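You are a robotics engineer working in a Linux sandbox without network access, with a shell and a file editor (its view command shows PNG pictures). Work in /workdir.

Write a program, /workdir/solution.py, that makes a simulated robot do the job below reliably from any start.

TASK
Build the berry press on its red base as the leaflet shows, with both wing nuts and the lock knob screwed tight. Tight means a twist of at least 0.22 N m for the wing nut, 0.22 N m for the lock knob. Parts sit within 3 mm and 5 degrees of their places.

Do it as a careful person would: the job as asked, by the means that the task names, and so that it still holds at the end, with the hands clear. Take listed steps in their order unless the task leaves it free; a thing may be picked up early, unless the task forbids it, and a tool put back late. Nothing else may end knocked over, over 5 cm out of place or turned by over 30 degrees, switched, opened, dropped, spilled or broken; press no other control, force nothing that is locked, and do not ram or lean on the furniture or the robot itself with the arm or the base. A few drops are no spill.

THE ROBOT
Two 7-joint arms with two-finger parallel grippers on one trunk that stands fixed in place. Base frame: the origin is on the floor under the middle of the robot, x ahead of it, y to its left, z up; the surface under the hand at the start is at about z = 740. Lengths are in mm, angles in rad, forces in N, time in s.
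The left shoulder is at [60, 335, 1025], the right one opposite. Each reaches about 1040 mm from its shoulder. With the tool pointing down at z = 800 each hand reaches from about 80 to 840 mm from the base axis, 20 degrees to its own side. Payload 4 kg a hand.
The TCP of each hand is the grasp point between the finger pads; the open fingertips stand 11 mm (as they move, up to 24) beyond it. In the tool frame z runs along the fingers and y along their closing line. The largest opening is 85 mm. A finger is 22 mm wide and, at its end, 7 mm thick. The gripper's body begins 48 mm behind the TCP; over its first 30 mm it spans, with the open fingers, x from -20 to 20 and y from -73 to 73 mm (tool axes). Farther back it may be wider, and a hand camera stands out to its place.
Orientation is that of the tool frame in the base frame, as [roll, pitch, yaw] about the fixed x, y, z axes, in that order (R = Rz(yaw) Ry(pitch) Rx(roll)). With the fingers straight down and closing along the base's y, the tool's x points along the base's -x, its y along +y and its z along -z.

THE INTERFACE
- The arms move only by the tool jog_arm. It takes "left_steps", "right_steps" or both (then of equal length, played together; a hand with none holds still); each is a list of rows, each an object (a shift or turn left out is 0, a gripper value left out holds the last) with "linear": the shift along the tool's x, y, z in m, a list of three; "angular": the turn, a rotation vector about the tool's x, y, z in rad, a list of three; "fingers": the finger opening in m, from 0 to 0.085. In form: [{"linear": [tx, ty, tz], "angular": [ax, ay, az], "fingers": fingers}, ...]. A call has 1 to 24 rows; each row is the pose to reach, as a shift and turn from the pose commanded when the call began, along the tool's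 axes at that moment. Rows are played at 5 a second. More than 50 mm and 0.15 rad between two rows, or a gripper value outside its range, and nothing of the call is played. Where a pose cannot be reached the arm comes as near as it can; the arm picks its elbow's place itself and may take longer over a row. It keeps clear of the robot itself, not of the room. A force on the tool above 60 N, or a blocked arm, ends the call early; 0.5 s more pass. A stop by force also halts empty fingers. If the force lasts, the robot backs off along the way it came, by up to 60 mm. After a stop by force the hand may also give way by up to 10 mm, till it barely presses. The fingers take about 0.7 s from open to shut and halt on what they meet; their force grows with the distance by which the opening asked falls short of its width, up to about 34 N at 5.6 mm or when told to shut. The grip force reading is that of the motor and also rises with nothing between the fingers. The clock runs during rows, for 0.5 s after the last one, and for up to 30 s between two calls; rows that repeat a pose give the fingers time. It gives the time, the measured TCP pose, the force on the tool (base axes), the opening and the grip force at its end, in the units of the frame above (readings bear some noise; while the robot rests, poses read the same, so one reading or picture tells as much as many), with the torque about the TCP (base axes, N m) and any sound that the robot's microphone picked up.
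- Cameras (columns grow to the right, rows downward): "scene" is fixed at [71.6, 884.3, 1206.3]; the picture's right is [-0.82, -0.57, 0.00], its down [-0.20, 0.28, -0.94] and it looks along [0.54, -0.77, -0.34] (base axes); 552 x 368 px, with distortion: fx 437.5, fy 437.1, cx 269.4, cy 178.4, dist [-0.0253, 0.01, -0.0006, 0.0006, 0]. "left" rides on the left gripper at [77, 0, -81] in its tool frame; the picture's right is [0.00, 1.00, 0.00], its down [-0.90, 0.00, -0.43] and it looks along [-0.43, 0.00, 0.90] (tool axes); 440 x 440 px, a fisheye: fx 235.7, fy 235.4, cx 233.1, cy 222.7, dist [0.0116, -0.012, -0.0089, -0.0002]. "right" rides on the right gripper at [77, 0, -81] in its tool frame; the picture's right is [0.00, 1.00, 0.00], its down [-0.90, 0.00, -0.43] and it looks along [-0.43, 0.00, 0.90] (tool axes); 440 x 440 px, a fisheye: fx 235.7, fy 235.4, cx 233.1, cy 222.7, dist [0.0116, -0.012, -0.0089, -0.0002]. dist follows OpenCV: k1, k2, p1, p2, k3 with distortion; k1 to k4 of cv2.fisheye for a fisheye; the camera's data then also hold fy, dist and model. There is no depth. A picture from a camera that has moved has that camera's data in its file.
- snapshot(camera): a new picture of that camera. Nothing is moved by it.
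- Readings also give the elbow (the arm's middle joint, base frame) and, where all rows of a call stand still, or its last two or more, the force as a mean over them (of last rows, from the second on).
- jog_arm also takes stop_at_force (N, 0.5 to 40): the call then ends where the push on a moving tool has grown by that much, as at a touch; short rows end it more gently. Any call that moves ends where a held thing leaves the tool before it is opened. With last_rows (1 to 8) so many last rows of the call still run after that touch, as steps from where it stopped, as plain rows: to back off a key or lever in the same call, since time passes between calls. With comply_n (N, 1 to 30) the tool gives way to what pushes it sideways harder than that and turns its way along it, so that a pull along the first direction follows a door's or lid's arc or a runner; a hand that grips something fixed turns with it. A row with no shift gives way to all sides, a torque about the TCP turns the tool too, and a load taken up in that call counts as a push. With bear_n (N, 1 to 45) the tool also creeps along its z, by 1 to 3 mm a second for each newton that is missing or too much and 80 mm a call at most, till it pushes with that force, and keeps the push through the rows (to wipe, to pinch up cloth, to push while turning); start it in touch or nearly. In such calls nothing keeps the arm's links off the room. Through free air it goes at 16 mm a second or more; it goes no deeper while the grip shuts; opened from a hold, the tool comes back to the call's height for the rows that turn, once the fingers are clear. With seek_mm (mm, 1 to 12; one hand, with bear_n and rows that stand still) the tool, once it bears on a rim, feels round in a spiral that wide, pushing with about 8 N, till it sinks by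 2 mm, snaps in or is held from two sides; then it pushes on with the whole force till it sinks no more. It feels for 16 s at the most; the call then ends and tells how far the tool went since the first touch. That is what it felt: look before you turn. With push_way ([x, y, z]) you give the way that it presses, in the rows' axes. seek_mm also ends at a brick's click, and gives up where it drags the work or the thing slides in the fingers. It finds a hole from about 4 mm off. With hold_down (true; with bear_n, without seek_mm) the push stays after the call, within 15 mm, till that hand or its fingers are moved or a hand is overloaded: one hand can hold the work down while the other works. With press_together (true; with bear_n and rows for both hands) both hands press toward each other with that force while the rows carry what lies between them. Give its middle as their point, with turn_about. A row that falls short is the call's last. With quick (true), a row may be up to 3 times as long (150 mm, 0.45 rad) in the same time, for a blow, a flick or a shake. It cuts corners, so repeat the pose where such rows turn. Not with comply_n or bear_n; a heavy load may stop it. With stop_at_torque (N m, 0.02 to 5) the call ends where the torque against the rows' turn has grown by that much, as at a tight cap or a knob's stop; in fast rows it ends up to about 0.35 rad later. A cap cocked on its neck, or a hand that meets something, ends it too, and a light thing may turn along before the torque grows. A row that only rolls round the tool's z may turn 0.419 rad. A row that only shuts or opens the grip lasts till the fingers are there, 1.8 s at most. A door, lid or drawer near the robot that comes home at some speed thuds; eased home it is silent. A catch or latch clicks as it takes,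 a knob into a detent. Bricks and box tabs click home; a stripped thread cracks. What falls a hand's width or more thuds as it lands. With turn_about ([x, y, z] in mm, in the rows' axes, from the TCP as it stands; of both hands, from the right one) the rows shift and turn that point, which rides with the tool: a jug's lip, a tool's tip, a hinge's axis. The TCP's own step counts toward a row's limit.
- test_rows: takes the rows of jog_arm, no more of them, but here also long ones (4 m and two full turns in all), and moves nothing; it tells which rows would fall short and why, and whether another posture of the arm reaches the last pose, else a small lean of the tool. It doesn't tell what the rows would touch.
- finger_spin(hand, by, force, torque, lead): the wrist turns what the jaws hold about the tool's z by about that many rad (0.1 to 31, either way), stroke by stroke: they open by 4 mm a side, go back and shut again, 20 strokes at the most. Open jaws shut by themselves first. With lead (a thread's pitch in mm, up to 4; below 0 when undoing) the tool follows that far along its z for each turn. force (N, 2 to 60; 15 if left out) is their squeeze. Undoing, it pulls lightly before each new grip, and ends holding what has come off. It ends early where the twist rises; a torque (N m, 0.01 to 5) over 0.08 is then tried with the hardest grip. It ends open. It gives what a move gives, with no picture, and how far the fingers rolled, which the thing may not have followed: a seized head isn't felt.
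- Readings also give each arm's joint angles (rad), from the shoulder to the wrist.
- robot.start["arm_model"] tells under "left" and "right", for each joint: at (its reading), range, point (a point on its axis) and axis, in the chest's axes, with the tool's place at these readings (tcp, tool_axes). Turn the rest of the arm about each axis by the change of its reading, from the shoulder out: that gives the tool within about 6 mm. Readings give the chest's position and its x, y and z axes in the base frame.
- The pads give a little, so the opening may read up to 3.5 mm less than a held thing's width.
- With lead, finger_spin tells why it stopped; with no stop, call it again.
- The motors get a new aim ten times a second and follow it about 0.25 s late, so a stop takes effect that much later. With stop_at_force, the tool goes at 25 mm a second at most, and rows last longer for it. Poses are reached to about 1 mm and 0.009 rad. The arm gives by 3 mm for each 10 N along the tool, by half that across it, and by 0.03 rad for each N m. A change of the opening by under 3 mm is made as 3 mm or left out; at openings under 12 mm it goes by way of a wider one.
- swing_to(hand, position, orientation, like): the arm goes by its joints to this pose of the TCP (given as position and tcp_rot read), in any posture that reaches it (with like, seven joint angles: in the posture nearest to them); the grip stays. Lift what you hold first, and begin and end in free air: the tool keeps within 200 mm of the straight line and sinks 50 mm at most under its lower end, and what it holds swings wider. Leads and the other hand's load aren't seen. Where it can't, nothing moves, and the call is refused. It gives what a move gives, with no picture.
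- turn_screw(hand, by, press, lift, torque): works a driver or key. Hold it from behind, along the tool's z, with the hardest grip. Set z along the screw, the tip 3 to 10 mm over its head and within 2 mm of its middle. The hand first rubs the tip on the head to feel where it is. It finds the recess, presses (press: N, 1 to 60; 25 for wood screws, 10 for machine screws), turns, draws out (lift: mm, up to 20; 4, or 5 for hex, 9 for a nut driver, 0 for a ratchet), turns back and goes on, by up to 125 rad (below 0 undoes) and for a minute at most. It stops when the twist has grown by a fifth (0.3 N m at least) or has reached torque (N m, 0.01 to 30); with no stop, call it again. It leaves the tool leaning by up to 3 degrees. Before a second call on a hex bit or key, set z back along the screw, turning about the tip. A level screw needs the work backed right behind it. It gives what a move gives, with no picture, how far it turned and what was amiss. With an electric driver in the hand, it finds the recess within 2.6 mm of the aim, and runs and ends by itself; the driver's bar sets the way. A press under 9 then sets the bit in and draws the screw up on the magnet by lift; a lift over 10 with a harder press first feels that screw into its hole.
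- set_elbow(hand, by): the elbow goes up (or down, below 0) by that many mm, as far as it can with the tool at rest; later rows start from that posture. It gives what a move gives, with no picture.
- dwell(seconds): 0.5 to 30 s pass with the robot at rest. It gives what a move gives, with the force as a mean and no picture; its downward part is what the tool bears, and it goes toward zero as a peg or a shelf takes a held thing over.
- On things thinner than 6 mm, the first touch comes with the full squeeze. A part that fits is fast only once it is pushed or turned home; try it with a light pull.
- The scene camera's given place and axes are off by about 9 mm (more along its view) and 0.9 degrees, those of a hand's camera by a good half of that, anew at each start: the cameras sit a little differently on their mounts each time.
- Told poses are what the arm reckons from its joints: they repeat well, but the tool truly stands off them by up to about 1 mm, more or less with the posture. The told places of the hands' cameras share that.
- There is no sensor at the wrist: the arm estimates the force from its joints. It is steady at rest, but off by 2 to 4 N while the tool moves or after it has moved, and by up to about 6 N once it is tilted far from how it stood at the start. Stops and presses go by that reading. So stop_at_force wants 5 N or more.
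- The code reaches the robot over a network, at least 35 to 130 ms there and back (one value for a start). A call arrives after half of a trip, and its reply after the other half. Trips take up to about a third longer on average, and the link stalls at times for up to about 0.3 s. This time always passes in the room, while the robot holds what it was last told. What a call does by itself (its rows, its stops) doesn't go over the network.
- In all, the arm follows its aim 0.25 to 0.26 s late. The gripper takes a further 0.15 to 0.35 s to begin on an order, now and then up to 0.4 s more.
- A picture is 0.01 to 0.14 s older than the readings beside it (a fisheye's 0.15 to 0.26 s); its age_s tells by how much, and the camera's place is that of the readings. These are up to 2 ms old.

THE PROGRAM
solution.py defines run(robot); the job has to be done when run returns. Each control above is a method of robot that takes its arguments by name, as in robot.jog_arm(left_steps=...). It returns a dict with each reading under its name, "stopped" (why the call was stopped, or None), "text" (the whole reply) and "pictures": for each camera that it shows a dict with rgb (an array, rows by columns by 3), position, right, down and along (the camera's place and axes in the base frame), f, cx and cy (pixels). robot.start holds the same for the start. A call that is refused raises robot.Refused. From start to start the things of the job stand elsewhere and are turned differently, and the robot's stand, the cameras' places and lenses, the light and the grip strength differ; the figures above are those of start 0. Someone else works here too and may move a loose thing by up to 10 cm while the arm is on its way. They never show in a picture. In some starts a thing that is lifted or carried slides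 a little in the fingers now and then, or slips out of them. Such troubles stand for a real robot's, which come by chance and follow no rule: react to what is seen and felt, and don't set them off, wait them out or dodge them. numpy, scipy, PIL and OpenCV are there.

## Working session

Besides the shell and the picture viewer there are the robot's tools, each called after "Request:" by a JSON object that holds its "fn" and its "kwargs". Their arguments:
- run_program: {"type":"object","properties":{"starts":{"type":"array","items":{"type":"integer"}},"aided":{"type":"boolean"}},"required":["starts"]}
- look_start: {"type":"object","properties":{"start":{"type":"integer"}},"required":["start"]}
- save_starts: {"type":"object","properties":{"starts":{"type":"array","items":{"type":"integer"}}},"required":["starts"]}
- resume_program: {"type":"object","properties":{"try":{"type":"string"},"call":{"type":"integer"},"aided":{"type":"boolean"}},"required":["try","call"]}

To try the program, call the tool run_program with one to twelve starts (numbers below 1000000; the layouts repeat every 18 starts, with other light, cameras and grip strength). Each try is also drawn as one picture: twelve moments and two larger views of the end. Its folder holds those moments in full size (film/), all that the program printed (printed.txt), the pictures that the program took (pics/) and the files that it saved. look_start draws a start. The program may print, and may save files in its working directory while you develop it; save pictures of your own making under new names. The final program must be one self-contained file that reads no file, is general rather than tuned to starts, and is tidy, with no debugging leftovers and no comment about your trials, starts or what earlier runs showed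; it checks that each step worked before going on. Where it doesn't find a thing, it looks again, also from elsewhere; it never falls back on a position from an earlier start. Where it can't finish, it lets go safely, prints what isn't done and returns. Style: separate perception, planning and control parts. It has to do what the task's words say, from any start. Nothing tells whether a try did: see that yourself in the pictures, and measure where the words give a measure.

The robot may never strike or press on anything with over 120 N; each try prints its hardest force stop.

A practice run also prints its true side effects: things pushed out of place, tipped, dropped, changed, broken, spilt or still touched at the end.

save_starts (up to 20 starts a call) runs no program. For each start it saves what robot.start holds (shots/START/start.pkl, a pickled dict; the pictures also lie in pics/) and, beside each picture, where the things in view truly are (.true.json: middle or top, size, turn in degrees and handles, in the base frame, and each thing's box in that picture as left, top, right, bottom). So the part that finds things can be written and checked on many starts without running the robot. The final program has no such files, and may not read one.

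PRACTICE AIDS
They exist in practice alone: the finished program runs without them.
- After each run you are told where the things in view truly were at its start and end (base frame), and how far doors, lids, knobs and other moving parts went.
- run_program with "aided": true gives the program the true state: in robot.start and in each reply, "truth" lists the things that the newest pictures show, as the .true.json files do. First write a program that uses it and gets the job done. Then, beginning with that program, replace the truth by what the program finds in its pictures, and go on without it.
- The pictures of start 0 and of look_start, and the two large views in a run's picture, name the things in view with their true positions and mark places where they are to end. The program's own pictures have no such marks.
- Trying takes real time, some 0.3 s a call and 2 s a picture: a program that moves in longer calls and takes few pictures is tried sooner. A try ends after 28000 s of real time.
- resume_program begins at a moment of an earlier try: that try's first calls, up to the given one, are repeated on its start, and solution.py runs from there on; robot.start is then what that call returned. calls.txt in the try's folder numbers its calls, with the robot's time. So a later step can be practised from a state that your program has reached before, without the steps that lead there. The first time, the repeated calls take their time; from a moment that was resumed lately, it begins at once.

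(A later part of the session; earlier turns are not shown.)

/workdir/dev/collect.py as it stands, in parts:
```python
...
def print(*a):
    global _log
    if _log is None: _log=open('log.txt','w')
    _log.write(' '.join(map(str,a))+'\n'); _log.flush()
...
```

```bash
cd /workdir; cat dev/collect.py; cat dev/tablefind.py; cat dev/sheet.py; cat dev/gripfit.py
```

```text
import numpy as np, cv2, time, pickle, json
from scipy.spatial.transform import Rotation as Rot
def unit(v):
    v=np.asarray(v,float); return v/np.linalg.norm(v)
def frame(z,x):
    z=unit(z); x=np.asarray(x,float); x=unit(x-z*(x@z)); return np.column_stack([x,np.cross(z,x),z])
def down(yaw=0):
    return Rot.from_euler('z',yaw).as_matrix()@np.diag([-1.,1,-1])
CAM_P=np.array([77.,0,-81]); CAM_A=unit([-0.43,0,0.9028])
class Arm:
    def __init__(s,robot,side):
        s.robot=robot; s.side=side; s.read(robot.start); s.p=s.mp.copy(); s.R=s.mR.copy()
    def read(s,r):
        s.last=r
        s.mp=np.array(r[s.side+'_position'],float); s.mR=Rot.from_euler('xyz',r[s.side+'_tcp_rot']).as_matrix()
    def rows(s,poses,f=None):
        out=[]
        for p,R in poses:
            row={'linear':list(map(float,s.R.T@(p-s.p)/1000)),'angular':list(map(float,Rot.from_matrix(s.R.T@R).as_rotvec()))}
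            if f is not None: row['fingers']=f/1000
            out.append(row)
        return out
    def go(s,p,R=None,f=None,step=45,ang=0.14,**kw):
        p=np.array(p,float); R=s.R if R is None else R
        rv=Rot.from_matrix(s.R.T@R).as_rotvec()
        n=int(max(1,np.ceil(np.linalg.norm(p-s.p)/step),np.ceil(np.linalg.norm(rv)/ang)))
        poses=[(s.p+(p-s.p)*k/n,s.R@Rot.from_rotvec(rv*k/n).as_matrix()) for k in range(1,n+1)]
        for i in range(0,n,24):
            ch=poses[i:i+24]
            r=s.robot.jog_arm(**{s.side+'_steps':s.rows(ch,f)},**kw)
            s.read(r); s.p,s.R=ch[-1]
            if r['stopped']:
                print('stopped',r['stopped']); s.p=s.mp.copy(); s.R=s.mR.copy(); break
        return r
    def swing(s,p,R,**kw):
        r=s.robot.swing_to(hand=s.side,position=list(map(float,p)),orientation=list(map(float,Rot.from_matrix(R).as_euler('xyz'))),**kw)
        s.read(r); s.p=np.array(p,float); s.R=R; return r
    def campose(s,cam,target,up):
        a=unit(np.array(target,float)-cam); u=np.array(up,float); d=-unit(u-a*(u@a)); r=np.cross(d,a)
        Ct=np.column_stack([[0,1,0],np.cross(CAM_A,[0,1,0]),CAM_A])
        R=np.column_stack([r,d,a])@Ct.T
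        return np.array(cam,float)-R@CAM_P,R
def rodr(a,th):
    K=np.array([[0,-a[2],a[1]],[a[2],0,-a[0]],[-a[1],a[0],0]])
    return np.eye(3)+np.sin(th)[:,None,None]*K+(1-np.cos(th))[:,None,None]*(K@K)
class Kin:
    def __init__(s,start,side):
        m=start['arm_model'][side]; C=np.array(start['chest axes'],float).T; c=np.array(start['chest position'],float)
        s.q0=np.array(m['at']); s.lim=np.array(m['range']); s.pt=np.array(m['point'])@C.T+c
        s.ax=np.array([unit(a) for a in m['axis']])@C.T; s.tcp=C@m['tcp']+c
        u,_,vt=np.linalg.svd(C@np.array(m['tool_axes']).T); s.R0=u@vt
    def fk(s,q):
        q=np.atleast_2d(q); n=len(q); R=np.tile(np.eye(3),(n,1,1)); t=np.zeros((n,3)); P=np.zeros((n,7,3)); A=np.zeros((n,7,3))
        for i in range(7):
            P[:,i]=R@s.pt[i]+t; A[:,i]=R@s.ax[i]
            R=R@rodr(s.ax[i],q[:,i]-s.q0[i]); t=P[:,i]-R@s.pt[i]
        return R@s.tcp+t,R@s.R0,P,A
    def ik(s,p,R,q,iters=40):
        q=np.array(np.broadcast_to(q,(len(p),7)))
        for _ in range(iters):
            tp,tR,P,A=s.fk(q)
            e=np.hstack([(p-tp)/300,Rot.from_matrix(R@tR.transpose(0,2,1)).as_rotvec()])
            J=np.concatenate([np.cross(A,tp[:,None]-P)/300,A],2).transpose(0,2,1)
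            dq=(J.transpose(0,2,1)@np.linalg.solve(J@J.transpose(0,2,1)+0.002*np.eye(6),e[...,None]))[...,0]
            dq*=np.minimum(1,0.4/np.maximum(1e-9,np.abs(dq).max(1)))[:,None]
            q=np.clip(q+dq,s.lim[:,0]+.03,s.lim[:,1]-.03)
        return q,np.linalg.norm(e,axis=1)
def save_pic(r,arm,name,store):
    pic=r['pictures'][arm.side]; store.append(dict(name=name,side=arm.side,pic=pic,p=arm.mp.copy(),R=arm.mR.copy(),q=arm.last[arm.side+'_joint angles'],w=arm.last[arm.side+'_gripper_width'],truth=r.get('truth')))
import numpy as np, cv2
class View:
    def __init__(s,pic,C=None,o=None):
        s.rgb=pic['rgb']; s.f=np.array([pic['f'],pic['fy']]); s.c=np.array([pic['cx'],pic['cy']]); s.k=np.array(pic['dist']); s.fish=pic['model']=='fisheye'
        if C is None:
            u,_,vt=np.linalg.svd(np.column_stack([pic['right'],pic['down'],pic['along']])); C=u@vt; o=np.array(pic['position'],float)
        s.C=C; s.o=o
    def proj(s,P):
        X=(np.asarray(P)-s.o)@s.C
        r=np.hypot(X[...,0],X[...,1])+1e-9
        if s.fish:
            t=np.arctan2(r,X[...,2]); t2=np.minimum(t,1.2)**2; k=s.k
            d=t*(1+t2*(k[0]+t2*(k[1]+t2*(k[2]+t2*k[3]))))
            return X[...,:2]*(d/r)[...,None]*s.f+s.c
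        z=np.maximum(X[...,2],1e-3); x=X[...,0]/z; y=X[...,1]/z; r2=np.minimum(x*x+y*y,2); k=s.k
        g=1+r2*(k[0]+r2*(k[1]+r2*k[4]))
        return np.stack([x*g+2*k[2]*x*y+k[3]*(r2+2*x*x),y*g+k[2]*(r2+2*y*y)+2*k[3]*x*y],-1)*s.f+s.c
    def rays(s,uv):
        m=(np.asarray(uv,float)-s.c)/s.f; d=np.linalg.norm(m,axis=-1)+1e-9; t=d.copy(); k=s.k
        for _ in range(6):
            t2=t*t; t=d/(1+t2*(k[0]+t2*(k[1]+t2*(k[2]+t2*k[3]))))
        return np.concatenate([m*(np.sin(t)/d)[...,None],np.cos(t)[...,None]],-1)@s.C.T
    def warp(s,P,img=None):
        uv=s.proj(P).astype(np.float32)
        return cv2.remap(s.rgb if img is None else img,uv[...,0],uv[...,1],cv2.INTER_LINEAR)
def grid(x0,x1,y0,y1,res,z=740):
    xs=np.arange(x1,x0,-res); ys=np.arange(y1,y0,-res)
    X,Y=np.meshgrid(xs,ys,indexing='ij'); return np.stack([X,Y,np.full_like(X,z)],-1).astype(float)
def find_table(views):
    res=8.; G=grid(-500,1500,-1500,1500,res)
    wood=np.zeros(G.shape[:2],np.float32); red=wood.copy(); seen=wood.copy()
    for v in views:
        hsv=cv2.cvtColor(cv2.GaussianBlur(v.rgb,(0,0),.8),cv2.COLOR_RGB2HSV).astype(np.float32); h,s,b=hsv[...,0]*2,hsv[...,1]/255,hsv[...,2]
        warm=(h>22)&(h<55)&(s>.17)&(b>40)
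        w=warm&(b>0.72*np.percentile(b[warm],92))
        r=((h<14)|(h>335))&(s>.25)&(b>45)
        ok=b>45
        if v.fish:
            ok[290:]=False
        m=v.warp(G,np.dstack([w&ok,r&ok,ok]).astype(np.float32))*(((G-v.o)@v.C[:,2])>0)[...,None]
        wood+=m[...,0]; red+=m[...,1]; seen+=m[...,2]
    wood=(2*wood-seen+red)/np.maximum(seen,1); red=red/np.maximum(seen,1)
    best=(-1e9,)
    k=grid(-800,800,-800,800,res)[...,:2]-res/2
    def tryyaw(yaw):
        v=k@[np.cos(yaw),np.sin(yaw)]; u=k@[-np.sin(yaw),np.cos(yaw)]
        inside=(abs(v)<350)&(abs(u)<600); strip=inside&(abs(u)>555); rim=(abs(v)<410)&(abs(u)<660)&~inside; core=(abs(v)<290)&(abs(u)<495)
        sc=cv2.filter2D(wood,-1,((inside&~strip)*1.-core*.7-rim*1.).astype(np.float32),borderType=0)+cv2.filter2D(red,-1,(strip*4.).astype(np.float32),borderType=0)
        i=np.unravel_index(sc.argmax(),sc.shape); return sc[i],G[i][0],G[i][1],yaw
    best=max(tryyaw(y) for y in np.radians(np.arange(-88,90,4)))
    best=max(tryyaw(best[3]+y) for y in np.radians(np.arange(-3,3.1,.5)))
    return best
_log=None
def print(*a):
    global _log
    if _log is None: _log=open('log.txt','w')
    _log.write(' '.join(map(str,a))+'\n'); _log.flush()
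def run(robot):
    t0=time.time()
    A={s:Arm(robot,s) for s in('left','right')}; K={s:Kin(robot.start,s) for s in A}
    _,x,y,yaw=find_table([View(p) for p in robot.start['pictures'].values()])
    V=np.array([np.cos(yaw),np.sin(yaw),0]); U=np.array([-np.sin(yaw),np.cos(yaw),0]); O=np.array([x,y,740])
    store=[]
    for s in A: save_pic(robot.start,A[s],'start',store)
    def pose(side,cam,roll=0):
        S=K[side].pt[1]; d=unit((cam-S)*[1,1,0])
        for tilt in np.radians([20,28,36,44,52]):
            z=d*np.sin(tilt)+[0,0,-np.cos(tilt)]; R=frame(z,d)@Rot.from_euler('z',roll).as_matrix(); p=cam-R@CAM_P
            if np.linalg.norm(p-R[:,2]*310-S)<705: return p,R
    def visit(side,pr,name):
        a=A[side]; p,R=pr
        az=np.arctan2(*(p-K[side].pt[1])[1::-1])*(-1 if side=='left' else 1)
        seed=np.array([az-.3,.5,-.3,1.3,.2,1.0,0])
        q,e=K[side].ik(p[None],R[None],seed); q=q[0]
        if e[0]>.02: print('no ik',name); return
        if np.abs(q-a.last[side+'_joint angles']).max()>1.5:
            try: a.swing(p,R,like=list(map(float,q)))
            except robot.Refused as ex: print(name,'refused',ex); return
        else: a.go(p,R)
        a.read(robot.dwell(seconds=0.6))
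        save_pic(robot.snapshot(camera=side),a,name,store); print(side,name,a.mp,np.round(q,2),a.last[side+'_joint angles'],a.last['time_s'],round(time.time()-t0,1))
    def park(side):
        a=A[side]; sg=1 if side=='left' else -1
        p=np.array([330,sg*340,1080.]); a.go(p,frame([0,0,-1],a.R[:,0]))
    park('right')
    for side in A:
        sg=1 if side=='left' else -1
        us=[450,225,0,-225,-430][::sg]
        for j,(v,order) in enumerate(((-190,us),(60,us[::-1]))):
            for u in order:
                cam=O+V*v+U*u+[0,0,365]
                if sg*cam[1]<-100 and np.linalg.norm(cam-K[side].pt[1])>np.linalg.norm(cam-K['left' if sg<0 else 'right'].pt[1]): continue
                pr=pose(side,cam)
                if pr is not None: visit(side,pr,f's{v}_{u}')
        us=[u for u in us if np.linalg.norm((O+V*-150+U*u-K[side].pt[1])[:2])<620]
        if us:
            for roll in (1.4,-1.4):
                pr=pose(side,O+V*-150+U*us[len(us)//2]+[0,0,365],roll)
                if pr is not None: visit(side,pr,f'roll{roll}')
        park(side)
    pickle.dump(store,open('store.pkl','wb')); pickle.dump((x,y,yaw),open('table.pkl','wb'))
def find_table(views):
    res=8.; G=grid(-500,1500,-1500,1500,res)
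    wood=np.zeros(G.shape[:2],np.float32); red=wood.copy(); seen=wood.copy()
    for v in views:
        hsv=cv2.cvtColor(cv2.GaussianBlur(v.rgb,(0,0),.8),cv2.COLOR_RGB2HSV).astype(np.float32); h,s,b=hsv[...,0]*2,hsv[...,1]/255,hsv[...,2]
        warm=(h>22)&(h<55)&(s>.17)&(b>40)
        w=warm&(b>0.72*np.percentile(b[warm],92))
        r=((h<14)|(h>335))&(s>.25)&(b>45)
        ok=b>45
        if v.fish:
            ok[290:]=False
        m=v.warp(G,np.dstack([w&ok,r&ok,ok]).astype(np.float32))*(((G-v.o)@v.C[:,2])>0)[...,None]
        wood+=m[...,0]; red+=m[...,1]; seen+=m[...,2]
    wood=(2*wood-seen+red)/np.maximum(seen,1); red=red/np.maximum(seen,1)
    best=(-1e9,)
    k=grid(-800,800,-800,800,res)[...,:2]-res/2
    def tryyaw(yaw):
        v=k@[np.cos(yaw),np.sin(yaw)]; u=k@[-np.sin(yaw),np.cos(yaw)]
        inside=(abs(v)<350)&(abs(u)<600); strip=inside&(abs(u)>555); rim=(abs(v)<410)&(abs(u)<660)&~inside; core=(abs(v)<290)&(abs(u)<495)
        sc=cv2.filter2D(wood,-1,((inside&~strip)*1.-core*.7-rim*1.).astype(np.float32),borderType=0)+cv2.filter2D(red,-1,(strip*4.).astype(np.float32),borderType=0)
        i=np.unravel_index(sc.argmax(),sc.shape); return sc[i],G[i][0],G[i][1],yaw
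    best=max(tryyaw(y) for y in np.radians(np.arange(-88,90,4)))
    best=max(tryyaw(best[3]+y) for y in np.radians(np.arange(-3,3.1,.5)))
    return best
import pickle,sys,cv2,numpy as np
def sheet(ims,cols,scale,out,labels=None):
    ims=[cv2.resize(i,None,fx=scale,fy=scale,interpolation=cv2.INTER_CUBIC) for i in ims]
    if labels:
        for i,l in zip(ims,labels): cv2.putText(i,str(l),(5,22),0,0.7,(0,255,255),2)
    while len(ims)%cols: ims.append(np.zeros_like(ims[0]))
    cv2.imwrite(out,np.vstack([np.hstack(ims[i:i+cols]) for i in range(0,len(ims),cols)]))
if __name__=='__main__':
    st=pickle.load(open(sys.argv[1],'rb')); idx=eval(sys.argv[2]); cols=int(sys.argv[3]); sc=float(sys.argv[4]); crop=eval(sys.argv[5]) if len(sys.argv)>5 else (0,0,440,440)
    sheet([st[i]['pic']['rgb'][crop[1]:crop[3],crop[0]:crop[2],::-1] for i in idx],cols,sc,'/workdir/view/a.png',[f"{i} {st[i]['name']}" for i in idx])
import pickle,numpy as np,sys,cv2
sys.path.insert(0,'/workdir/dev')
from cam import *
from ba import rv
from sheet import sheet
from scipy.optimize import least_squares
np.set_printoptions(suppress=True,linewidth=200,precision=2)
BA=pickle.load(open('/workdir/dev/ba.pkl','rb'))
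cams=[]
for d,P in BA.items():
    st=pickle.load(open(d+'/store.pkl','rb'))
    for k,side in enumerate(('left','right')):
        ss=[s for s in st if s['side']==side]
        if len(ss)<5: continue
        g=np.array([s['pic']['rgb'].astype(np.float32).mean(2) for s in ss])
        cams.append(dict(name=d[-8:]+side,img=np.mean(np.sort(g,0)[len(g)//2:],0),d=P[6*k:6*k+6].copy(),pic=ss[0]['pic'],ss=ss))
s=cams[0]['ss'][3]; v=View(s['pic']); print('nominal',s['R'].T@(v.o-s['p']),s['R'].T@v.C)
Cs=np.mean([s['R'].T@View(s['pic']).C for c in cams for s in c['ss']],0); os_=np.mean([s['R'].T@(View(s['pic']).o-s['p']) for c in cams for s in c['ss']],0)
np.set_printoptions(precision=5); print(Cs,os_); np.set_printoptions(precision=2)
u,_,vt=np.linalg.svd([[0,-.90266,-.43035],[1,0,0],[0,-.43035,.90266]]); C0=u@vt; o0=np.array([77.,0,-81])
def view(c,d): return View(c['pic'],C0@rv(d[3:]/300),o0+C0@d[:3])
S=[((628,97),(660,96),11,11),((688,115),(707,192),7,-8),((704,245),(640,445),-11,-11),((611,108),(600,128),11,11),((536,182),(472,314),5,5),((342,373),(388,371),5,5),((222,392),(176,525),11,11),((279,347),(293,347),11,11),((612,530),(700,660),5,5),((460,590),(530,735),17,17),((423,570),(395,725),-13,-13),((742,677),(770,662),0,0),((788,656),(828,646),0,0),((857,620),(942,624),0,0),((982,631),(1046,651),0,0)]
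v=view(cams[0],cams[0]['d']); seg=[]
for a,b,xa,xb in S:
    e=[]
    for p,x in((a,xa),(b,xb)):
        r=v.rays(np.array([p[0]/4.5-.5,p[1]/4.5+259.5])); e.append(v.o+r*(x-v.o[0])/r[0])
    seg.append(e)
seg=np.array(seg); seg0=seg.copy()
T=np.array([.1,.5,.9]); vref=v; uv0=v.proj(seg); tan0=uv0[:,1]-uv0[:,0]; tan0=(tan0/np.linalg.norm(tan0,axis=1)[:,None])[:,None]
def samples(seg):
    s2=np.concatenate([seg,seg*[1,-1,1]]); P=s2[:,None,0]+T[None,:,None]*(s2[:,None,1]-s2[:,None,0])
    return P.reshape(-1,3),np.repeat(s2[:,1]-s2[:,0],3,0)
def measure(c,v,seg,rng):
    P,D=samples(seg); uv=v.proj(P); t=v.proj(P+.01*D)-uv; t/=np.linalg.norm(t,axis=1)[:,None]; n=t[:,::-1]*[1,-1]
    o=np.arange(-rng-2,rng+2.01,.25); Q=uv[:,None,None]+n[:,None,None]*o[None,:,None,None]+t[:,None,None]*np.array([-1,0,1])[None,None,:,None]
    Q=Q.reshape(len(uv),-1,2).astype(np.float32)
    pr=cv2.remap(c['img'],Q[...,0],Q[...,1],cv2.INTER_CUBIC).reshape(len(uv),-1,3).mean(2)
    g=np.abs(pr[:,8:]-pr[:,:-8]); oo=o[4:-4]; k=g[:,4:-4].argmax(1)+4; i=np.arange(len(k))
    w=np.maximum(g-.5*g[i,k][:,None],0)*(abs(np.arange(g.shape[1])-k[:,None])<=8); d=(w*oo).sum(1)/(w.sum(1)+1e-6)
    ok=(g[i,k]>25)&(uv[:,1]<434)&(np.linalg.norm(uv-v.c,axis=1)<244)
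    return uv+n*d[:,None],n,ok
D=np.array([c['d'] for c in cams]); D0=D.copy()
for it,rng in enumerate((7,5,3,2,2,1.5)):
    M=[measure(c,view(c,d),seg,rng) for c,d in zip(cams,D)]
    def res(x):
        sg=x[:seg.size].reshape(seg.shape); dd=x[seg.size:].reshape(-1,6); P,_=samples(sg)
        r=[((view(c,d).proj(P)-m[0])*m[1]).sum(1)*m[2]/.25 for c,d,m in zip(cams,dd,M)]
        return np.concatenate(r+[(sg-seg0).ravel()/4,((vref.proj(sg)-uv0)*tan0).sum(-1).ravel()*3,((dd-D0)/[3,.7,.7,.4,.4,.4]).ravel()])
    x=np.r_[seg.ravel(),D.ravel()]
    for k in range(4):
        r=res(x); 
        if k%2==0: J=np.column_stack([(res(x+1e-3*e)-r)/1e-3 for e in np.eye(len(x))])
        w=np.ones(len(r)); n=len(cams)*len(M[0][2]); w[:n]=1/(1+(r[:n]/(rng*1.))**2)
        x-=np.linalg.solve((J.T*w)@J,(J.T*w)@r)
    seg=x[:seg.size].reshape(seg.shape); D=x[seg.size:].reshape(-1,6)
    rr=r[:n][r[:n]!=0]*.25; print(it,'px mad',1.48*np.median(abs(rr)),'rms',rr.std(),'D-BA',(D-D0).mean(0),(D-D0).std(0),flush=True)
print(seg.reshape(-1,6)); R=r[:n].reshape(len(cams),2,-1,3)*.25; print(np.sqrt((R**2).mean((0,1,3))))
# silhouette only
E=[]
for c,d,m in zip(cams,D,M):
    P,_=samples(seg); s=least_squares(lambda d:((view(c,d).proj(P)-m[0])*m[1]).sum(1)*m[2],d,loss='cauchy',f_scale=.4); E.append(s.x)
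E=np.array(E); print('sil-BA',(E-D0).mean(0),(E-D0).std(0)); print((E-D0)[:12])
pickle.dump(dict(seg=seg,C0=C0,o0=o0,D={c['name']:d for c,d in zip(cams,D)}),open('/workdir/dev/grip.pkl','wb'))
```

View /workdir/start0/pics/000_scene.png

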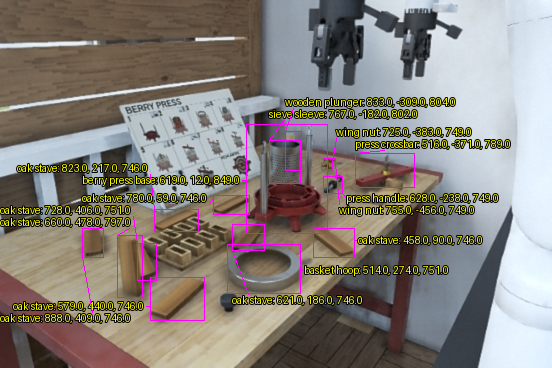

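```bash
cd /workdir; python3 dev/sheet.py runs/003_start0/store.pkl "[0,1,2,3]" 2 2.0 "(0,0,440,380)"; cat shots/0/pics/*scene.true.json | python3 -c "
import json,sys
d=json.load(sys.stdin)
for t in (d if isinstance(d,list) else d.get('things',d)): print(t)
"
```

```text
{'name': 'berry press base', 'centre': [619.0, 12.0, 849.0], 'size': [244.0, 197.0, 218.0], 'yaw': -88.0, 'tilt': 0, 'foot_top_z': [740.0, 958.0], 'box': [246, 124, 327, 233]}
{'name': 'oak stave', 'centre': [621.0, 186.0, 746.0], 'size': [12.0, 36.0, 115.0], 'yaw': 109.0, 'tilt': 90, 'foot_top_z': [740.0, 752.0], 'box': [232, 224, 264, 250]}
{'name': 'oak stave', 'centre': [579.0, 440.0, 746.0], 'size': [12.0, 36.0, 115.0], 'yaw': 46.0, 'tilt': 90, 'foot_top_z': [740.0, 752.0], 'box': [150, 277, 204, 320]}
{'name': 'oak stave', 'centre': [458.0, 90.0, 746.0], 'size': [12.0, 36.0, 115.0], 'yaw': -40.0, 'tilt': 90, 'foot_top_z': [740.0, 752.0], 'box': [313, 228, 354, 257]}
{'name': 'oak stave', 'centre': [780.0, 59.0, 746.0], 'size': [12.0, 36.0, 115.0], 'yaw': 141.0, 'tilt': 90, 'foot_top_z': [740.0, 752.0], 'box': [213, 195, 249, 214]}
{'name': 'oak stave', 'centre': [660.0, 478.0, 797.0], 'size': [12.0, 36.0, 115.0], 'yaw': -85.0, 'tilt': 0, 'foot_top_z': [740.0, 855.0], 'box': [117, 235, 142, 297]}
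{'name': 'oak stave', 'centre': [728.0, 406.0, 751.0], 'size': [12.0, 36.0, 115.0], 'yaw': -90.0, 'tilt': 87, 'foot_top_z': [740.0, 763.0], 'box': [137, 243, 156, 280]}
{'name': 'oak stave', 'centre': [823.0, 217.0, 746.0], 'size': [12.0, 36.0, 115.0], 'yaw': 47.0, 'tilt': 90, 'foot_top_z': [740.0, 752.0], 'box': [154, 209, 198, 231]}
{'name': 'oak stave', 'centre': [888.0, 409.0, 746.0], 'size': [12.0, 36.0, 115.0], 'yaw': -43.0, 'tilt': 90, 'foot_top_z': [740.0, 752.0], 'box': [82, 228, 103, 257]}
{'name': 'basket hoop', 'centre': [514.0, 274.0, 751.0], 'size': [145.0, 145.0, 23.0], 'yaw': -76.0, 'tilt': 0, 'foot_top_z': [740.0, 763.0], 'box': [227, 244, 300, 293]}
{'name': 'sieve sleeve', 'centre': [767.0, -182.0, 802.0], 'size': [93.0, 93.0, 125.0], 'yaw': 173.0, 'tilt': 0, 'foot_top_z': [740.0, 865.0], 'box': [269, 140, 300, 183]}
{'name': 'wooden plunger', 'centre': [833.0, -309.0, 804.0], 'size': [84.0, 84.0, 128.0], 'yaw': -80.0, 'tilt': 0, 'foot_top_z': [740.0, 868.0], 'box': [285, 131, 301, 170]}
{'name': 'press crossbar', 'centre': [516.0, -371.0, 789.0], 'size': [242.0, 30.0, 99.0], 'yaw': 71.0, 'tilt': 0, 'foot_top_z': [740.0, 839.0], 'box': [355, 153, 414, 187]}
{'name': 'press handle', 'centre': [628.0, -238.0, 749.0], 'size': [135.0, 23.0, 19.0], 'yaw': -82.0, 'tilt': 0, 'foot_top_z': [740.0, 759.0], 'box': [323, 176, 342, 193]}
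{'name': 'wing nut', 'centre': [725.0, -383.0, 749.0], 'size': [44.0, 19.0, 25.0], 'yaw': 160.0, 'tilt': 90, 'foot_top_z': [740.0, 759.0], 'box': [321, 163, 332, 169]}
{'name': 'wing nut', 'centre': [755.0, -456.0, 749.0], 'size': [44.0, 19.0, 25.0], 'yaw': 52.0, 'tilt': 90, 'foot_top_z': [740.0, 759.0], 'box': [323, 158, 335, 163]}
```

View /workdir/view/a.png

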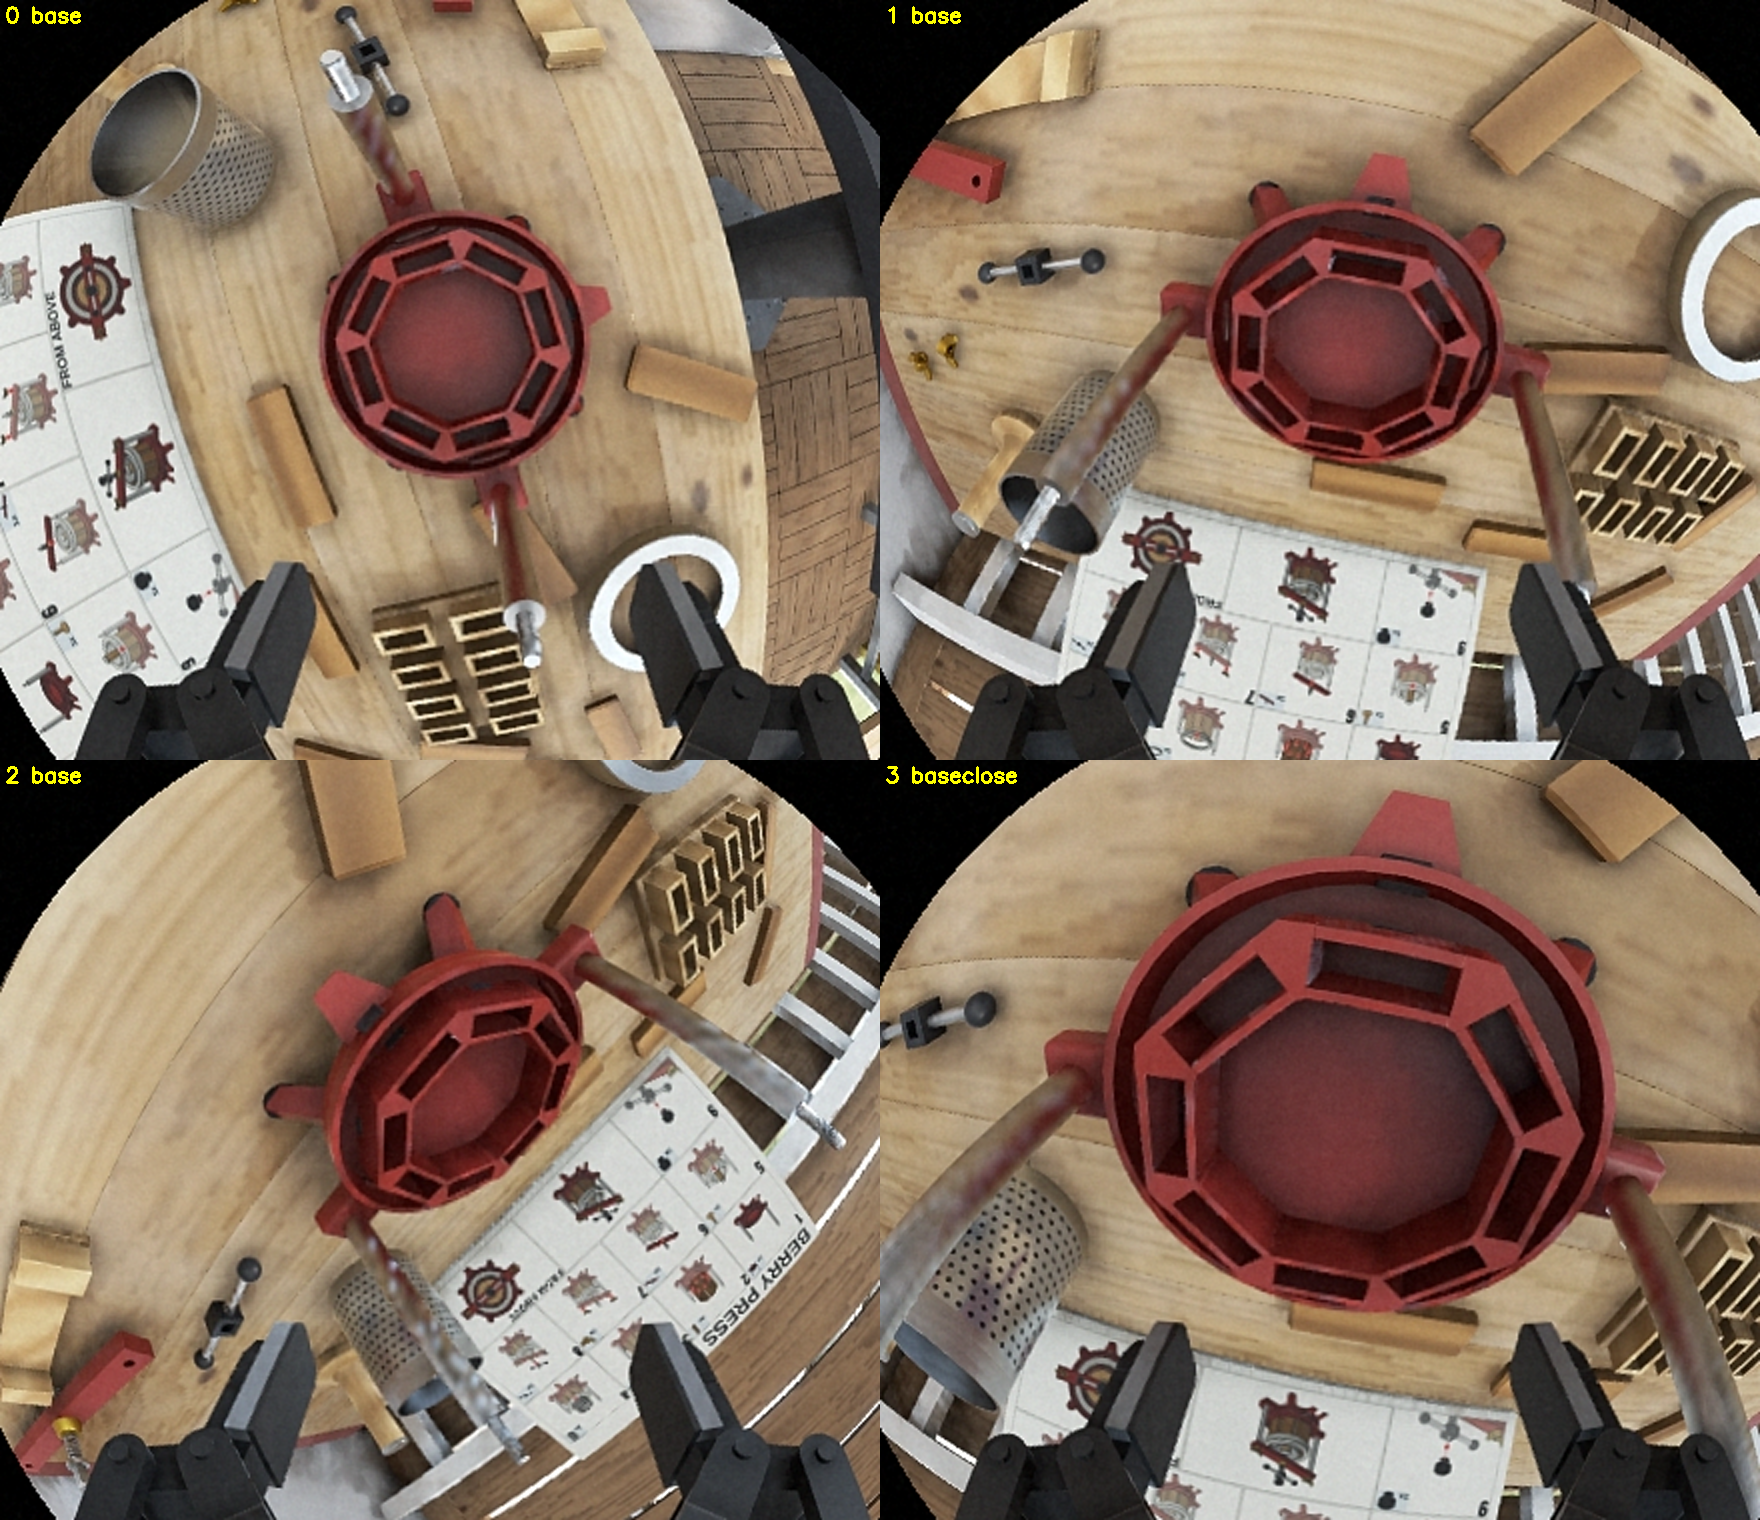

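```bash
cd /workdir; python3 dev/sheet.py runs/003_start0/store.pkl "[4,5,7,8,9,10]" 3 1.6 "(0,0,440,380)"; cp view/a.png view/b.png;  python3 dev/sheet.py runs/003_start0/store.pkl "[11,12,13,14,16,17]" 3 1.6 "(0,0,440,380)"
```

```text
(no output)
```

View /workdir/view/b.png

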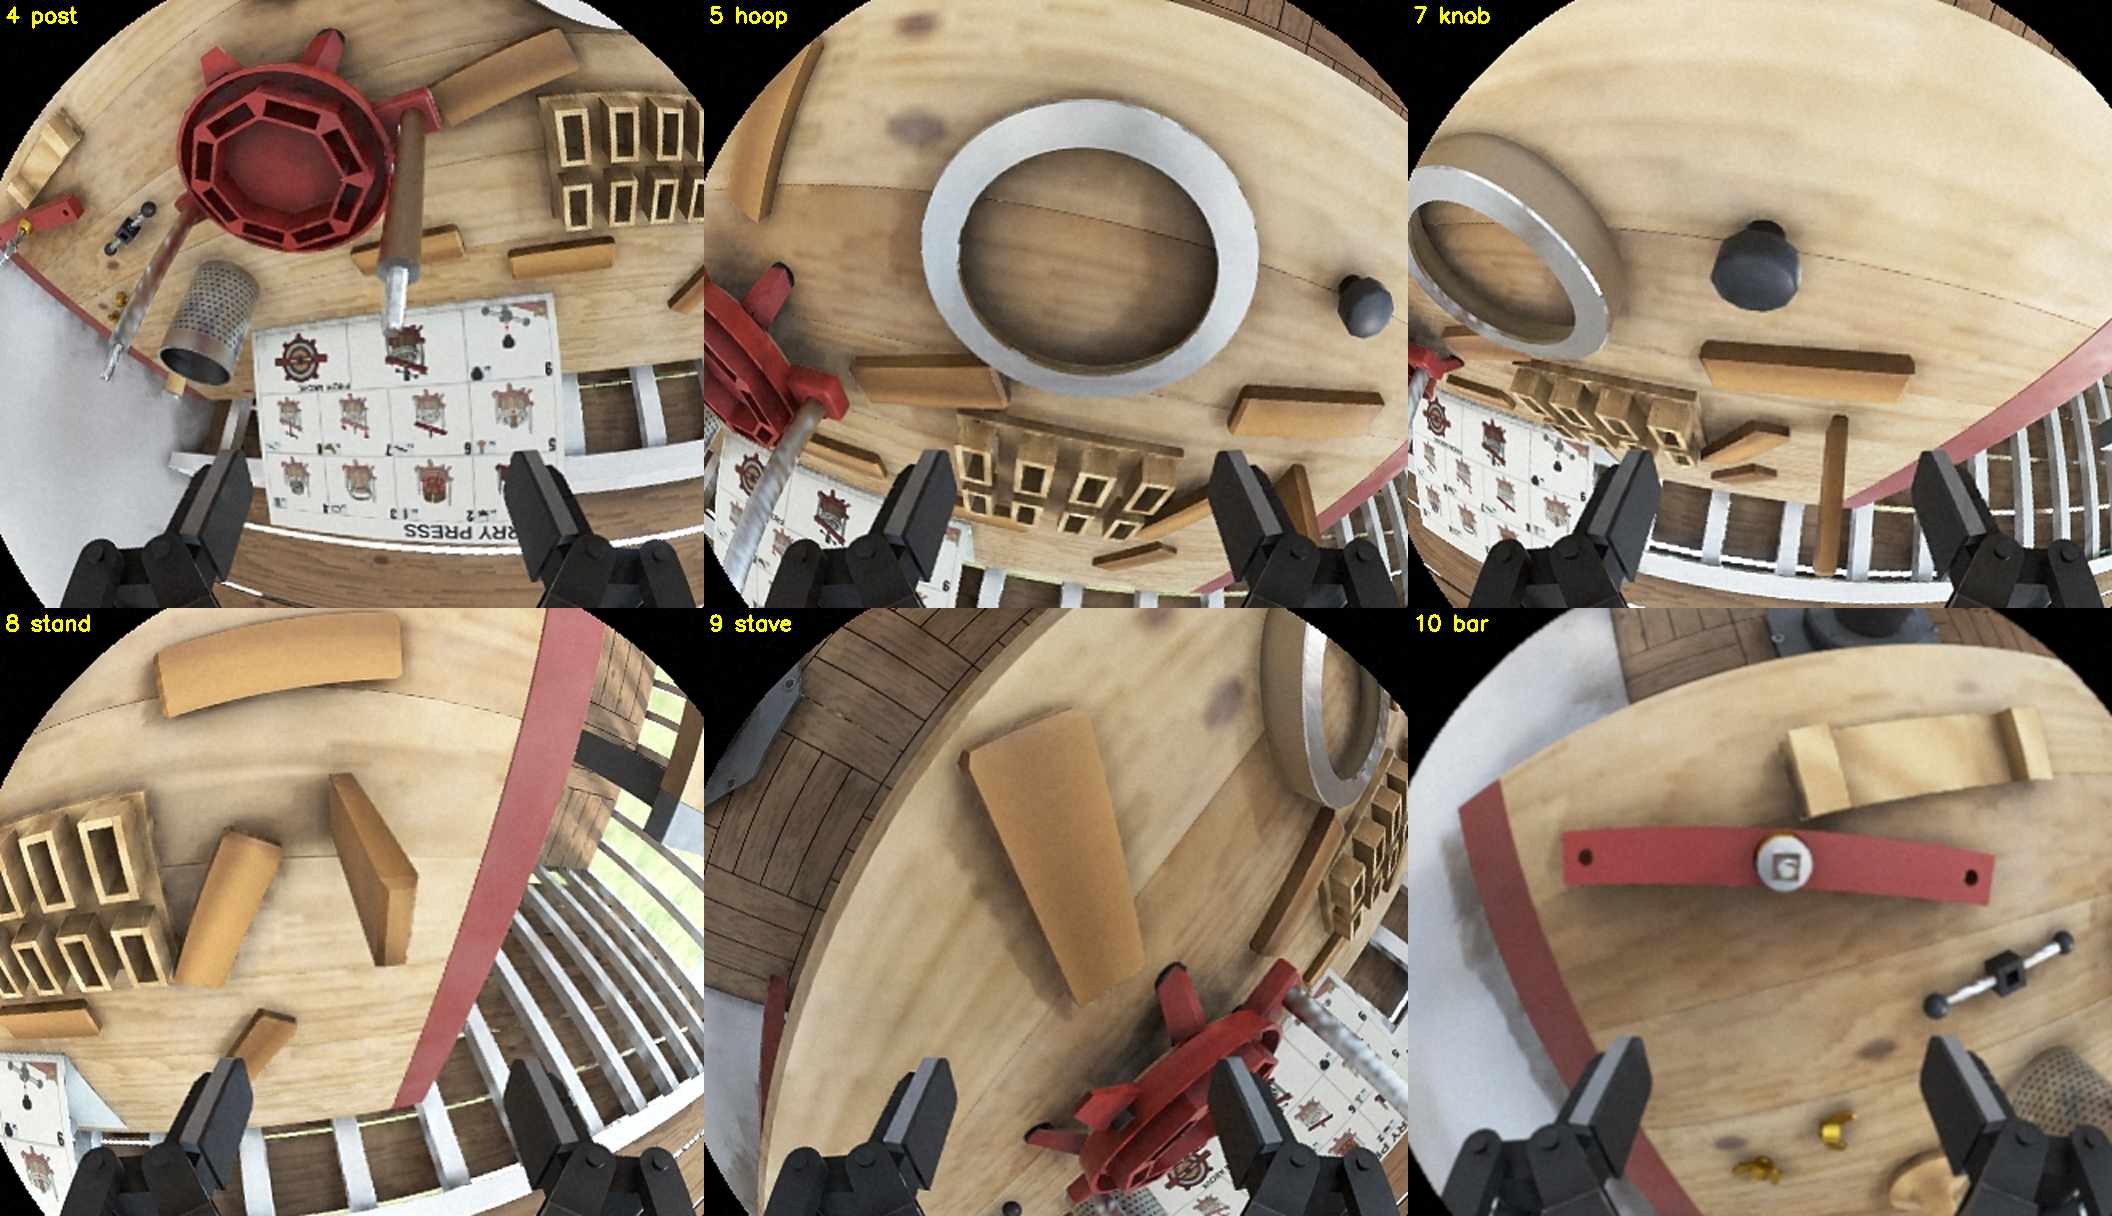

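View /workdir/view/a.png

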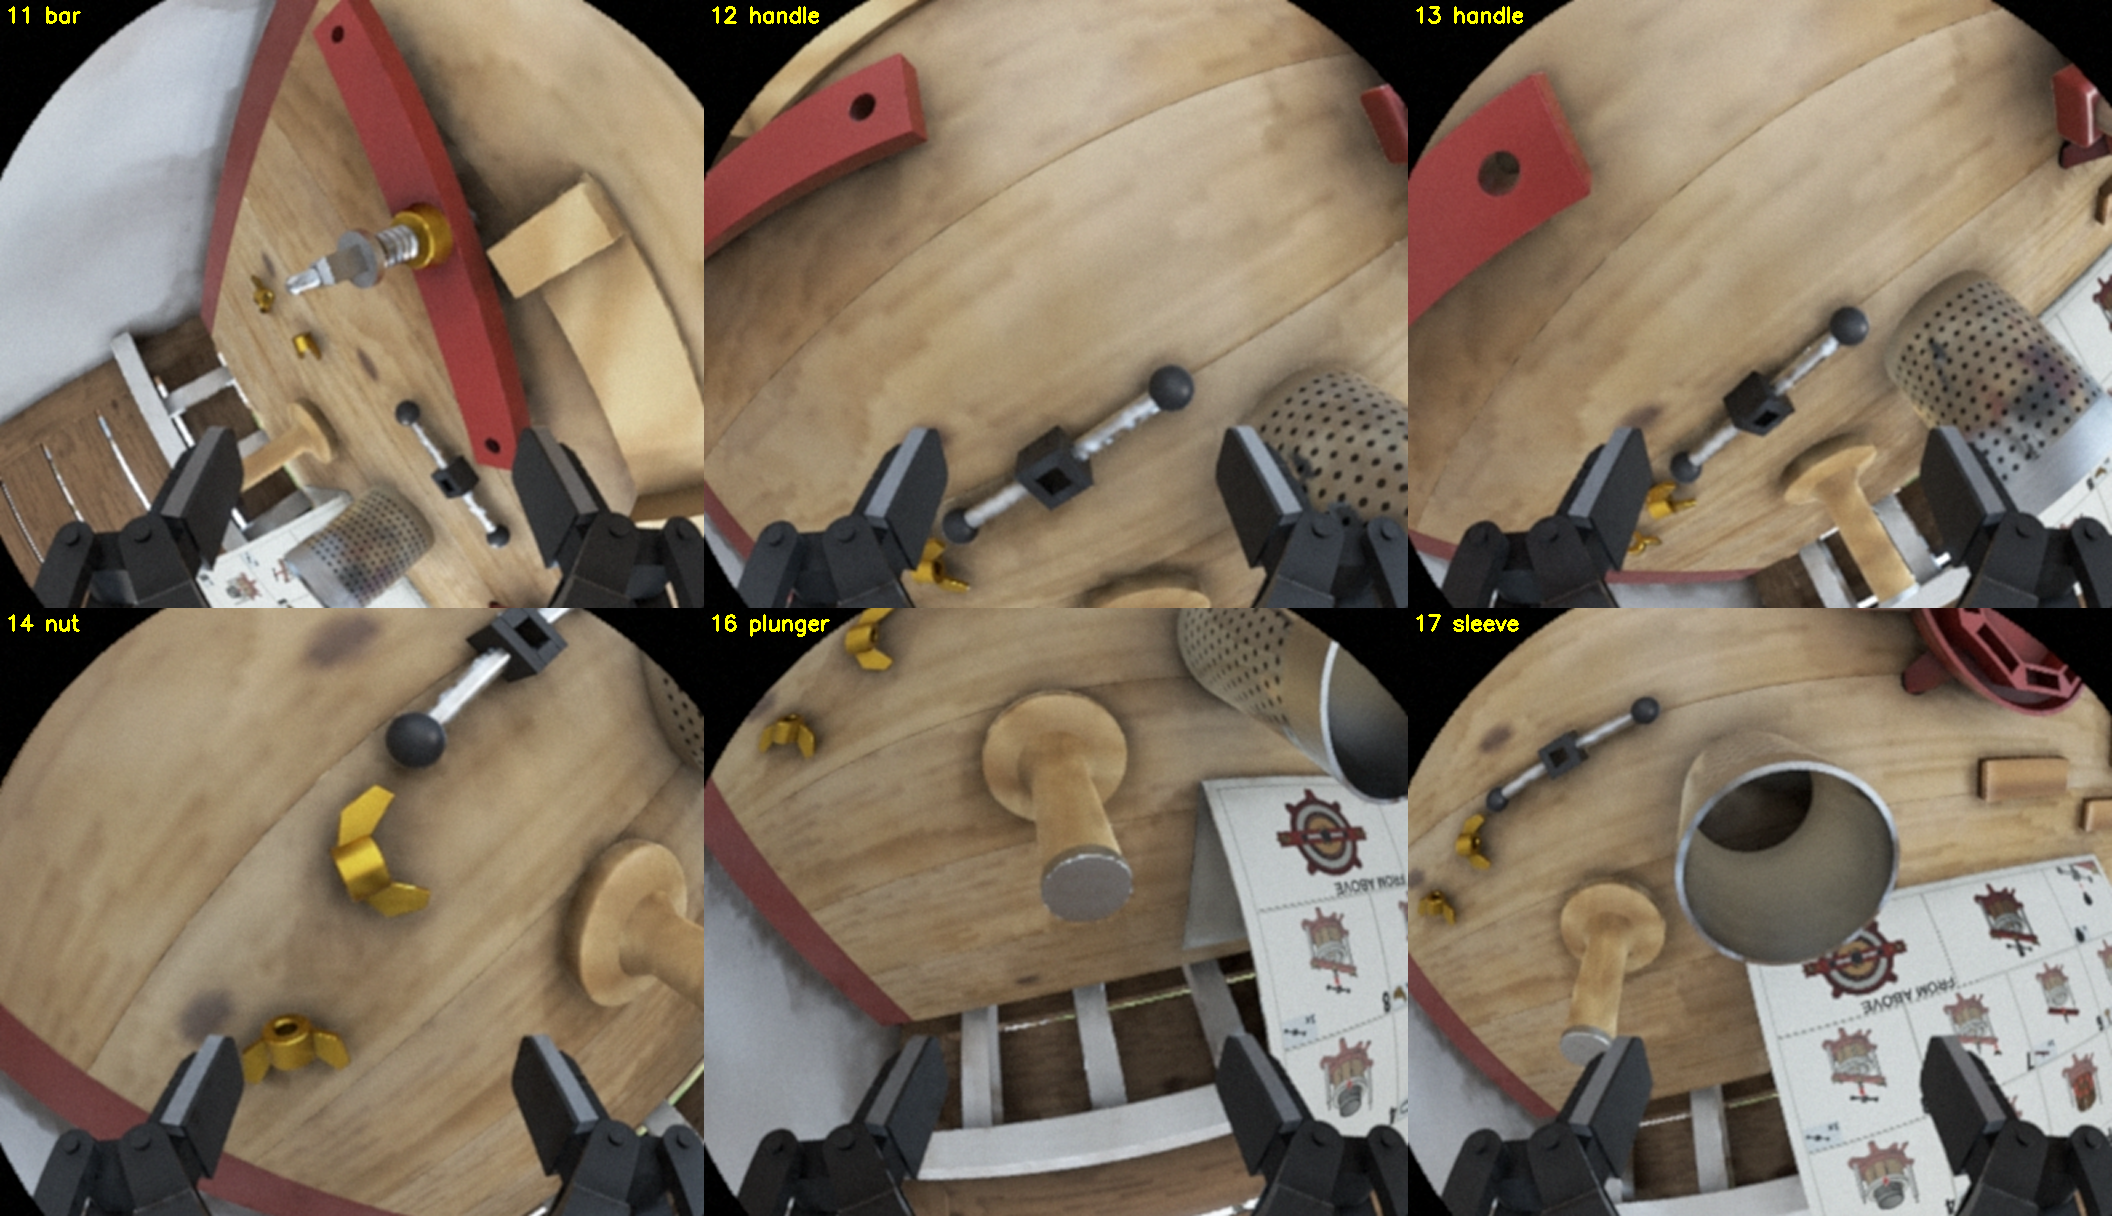

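```bash
cd /workdir; cat runs/004_start0/log.txt | cut -c1-200 | head -14; cat runs/004_start0/calls.txt | head -5 | cut -c1-300; python3 - <<'E'
import pickle
s=pickle.load(open('shots/0/start.pkl','rb'))
print(s.keys())
print(s['arm_model']['left'])
E
cat dev/ba2.py | head -30
```

```text
1 3.6 s jog_arm
2 12.3 s swing_to
3 13.5 s dwell
4 13.6 s snapshot
5 15.2 s jog_arm
dict_keys(['stopped', 'text', 'time_s', 'left_position', 'left_tcp_rot', 'left_contact_force', 'left_moment', 'left_gripper_width', 'left_grasp_force', 'left_joint angles', 'left_elbow', 'right_position', 'right_tcp_rot', 'right_contact_force', 'right_moment', 'right_gripper_width', 'right_grasp_force', 'right_joint angles', 'right_elbow', 'chest position', 'chest axes', 'pictures', 'arm_model'])
{'at': [0.01134, 0.20822, -0.46391, 1.43641, 0.09198, 1.51983, 2.66931], 'range': [[-3.05433, 3.05433], [-2.19911, 2.19911], [-3.05433, 3.05433], [0.03491, 2.53073], [-3.05433, 3.05433], [-2.04204, 2.04204], [-3.05433, 3.05433]], 'point': [[60.0, 330.0, -128.4], [60.1, 335.4, 0.0], [103.6, 341.3, 205.8], [144.2, 335.1, 412.3], [326.8, 234.9, 402.0], [421.0, 186.7, 396.5], [420.7, 186.5, 229.0]], 'axis': [[0.0, 0.0, -1.0], [0.0114, 0.9999, 0.0], [0.2066, -0.0024, 0.9784], [0.4479, 0.8893, -0.0925], [0.8897, -0.4536, -0.0521], [0.4541, 0.8909, -0.0007], [-0.0014, -0.0001, -1.0]], 'slides': [False, False, False, False, False, False, False], 'tcp': [420.5, 186.5, 87.0], 'tool_axes': [[-1.0, -0.0009, 0.0014], [-0.0009, 1.0, -0.0001], [-0.0014, -0.0001, -1.0]]}
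import sys; sys.path.insert(0,'/workdir/dev')
from ba import *
import copy
np.set_printoptions(suppress=True,linewidth=200,precision=2)
g=pickle.load(open('/workdir/dev/grip.pkl','rb')); C0,o0=g['C0'],g['o0']
for d in ('004_start0','004_start1','005_start2','005_start8','005_start11'):
    st=pickle.load(open(f'/workdir/runs/{d}/store.pkl','rb')); tb=pickle.load(open(f'/workdir/runs/{d}/table.pkl','rb'))
    for mode in ('cam','cam-.5','tcp'):
        s2=copy.deepcopy(st)
        for s in s2:
            p=s['pic']
            if mode=='tcp':
                C=s['R']@C0; p['position']=s['p']+s['R']@o0; p['right'],p['down'],p['along']=C.T
            if mode=='cam-.5': p['cx']-=.5; p['cy']-=.5
        P,V,sd=ba(s2,tb,sig=(1.5,1.5)); e=P[13:].reshape(-1,6)
        print(d,mode,P[:12],e.std(0),flush=True)cat: runs/004_start0/log.txt: No such file or directory
```

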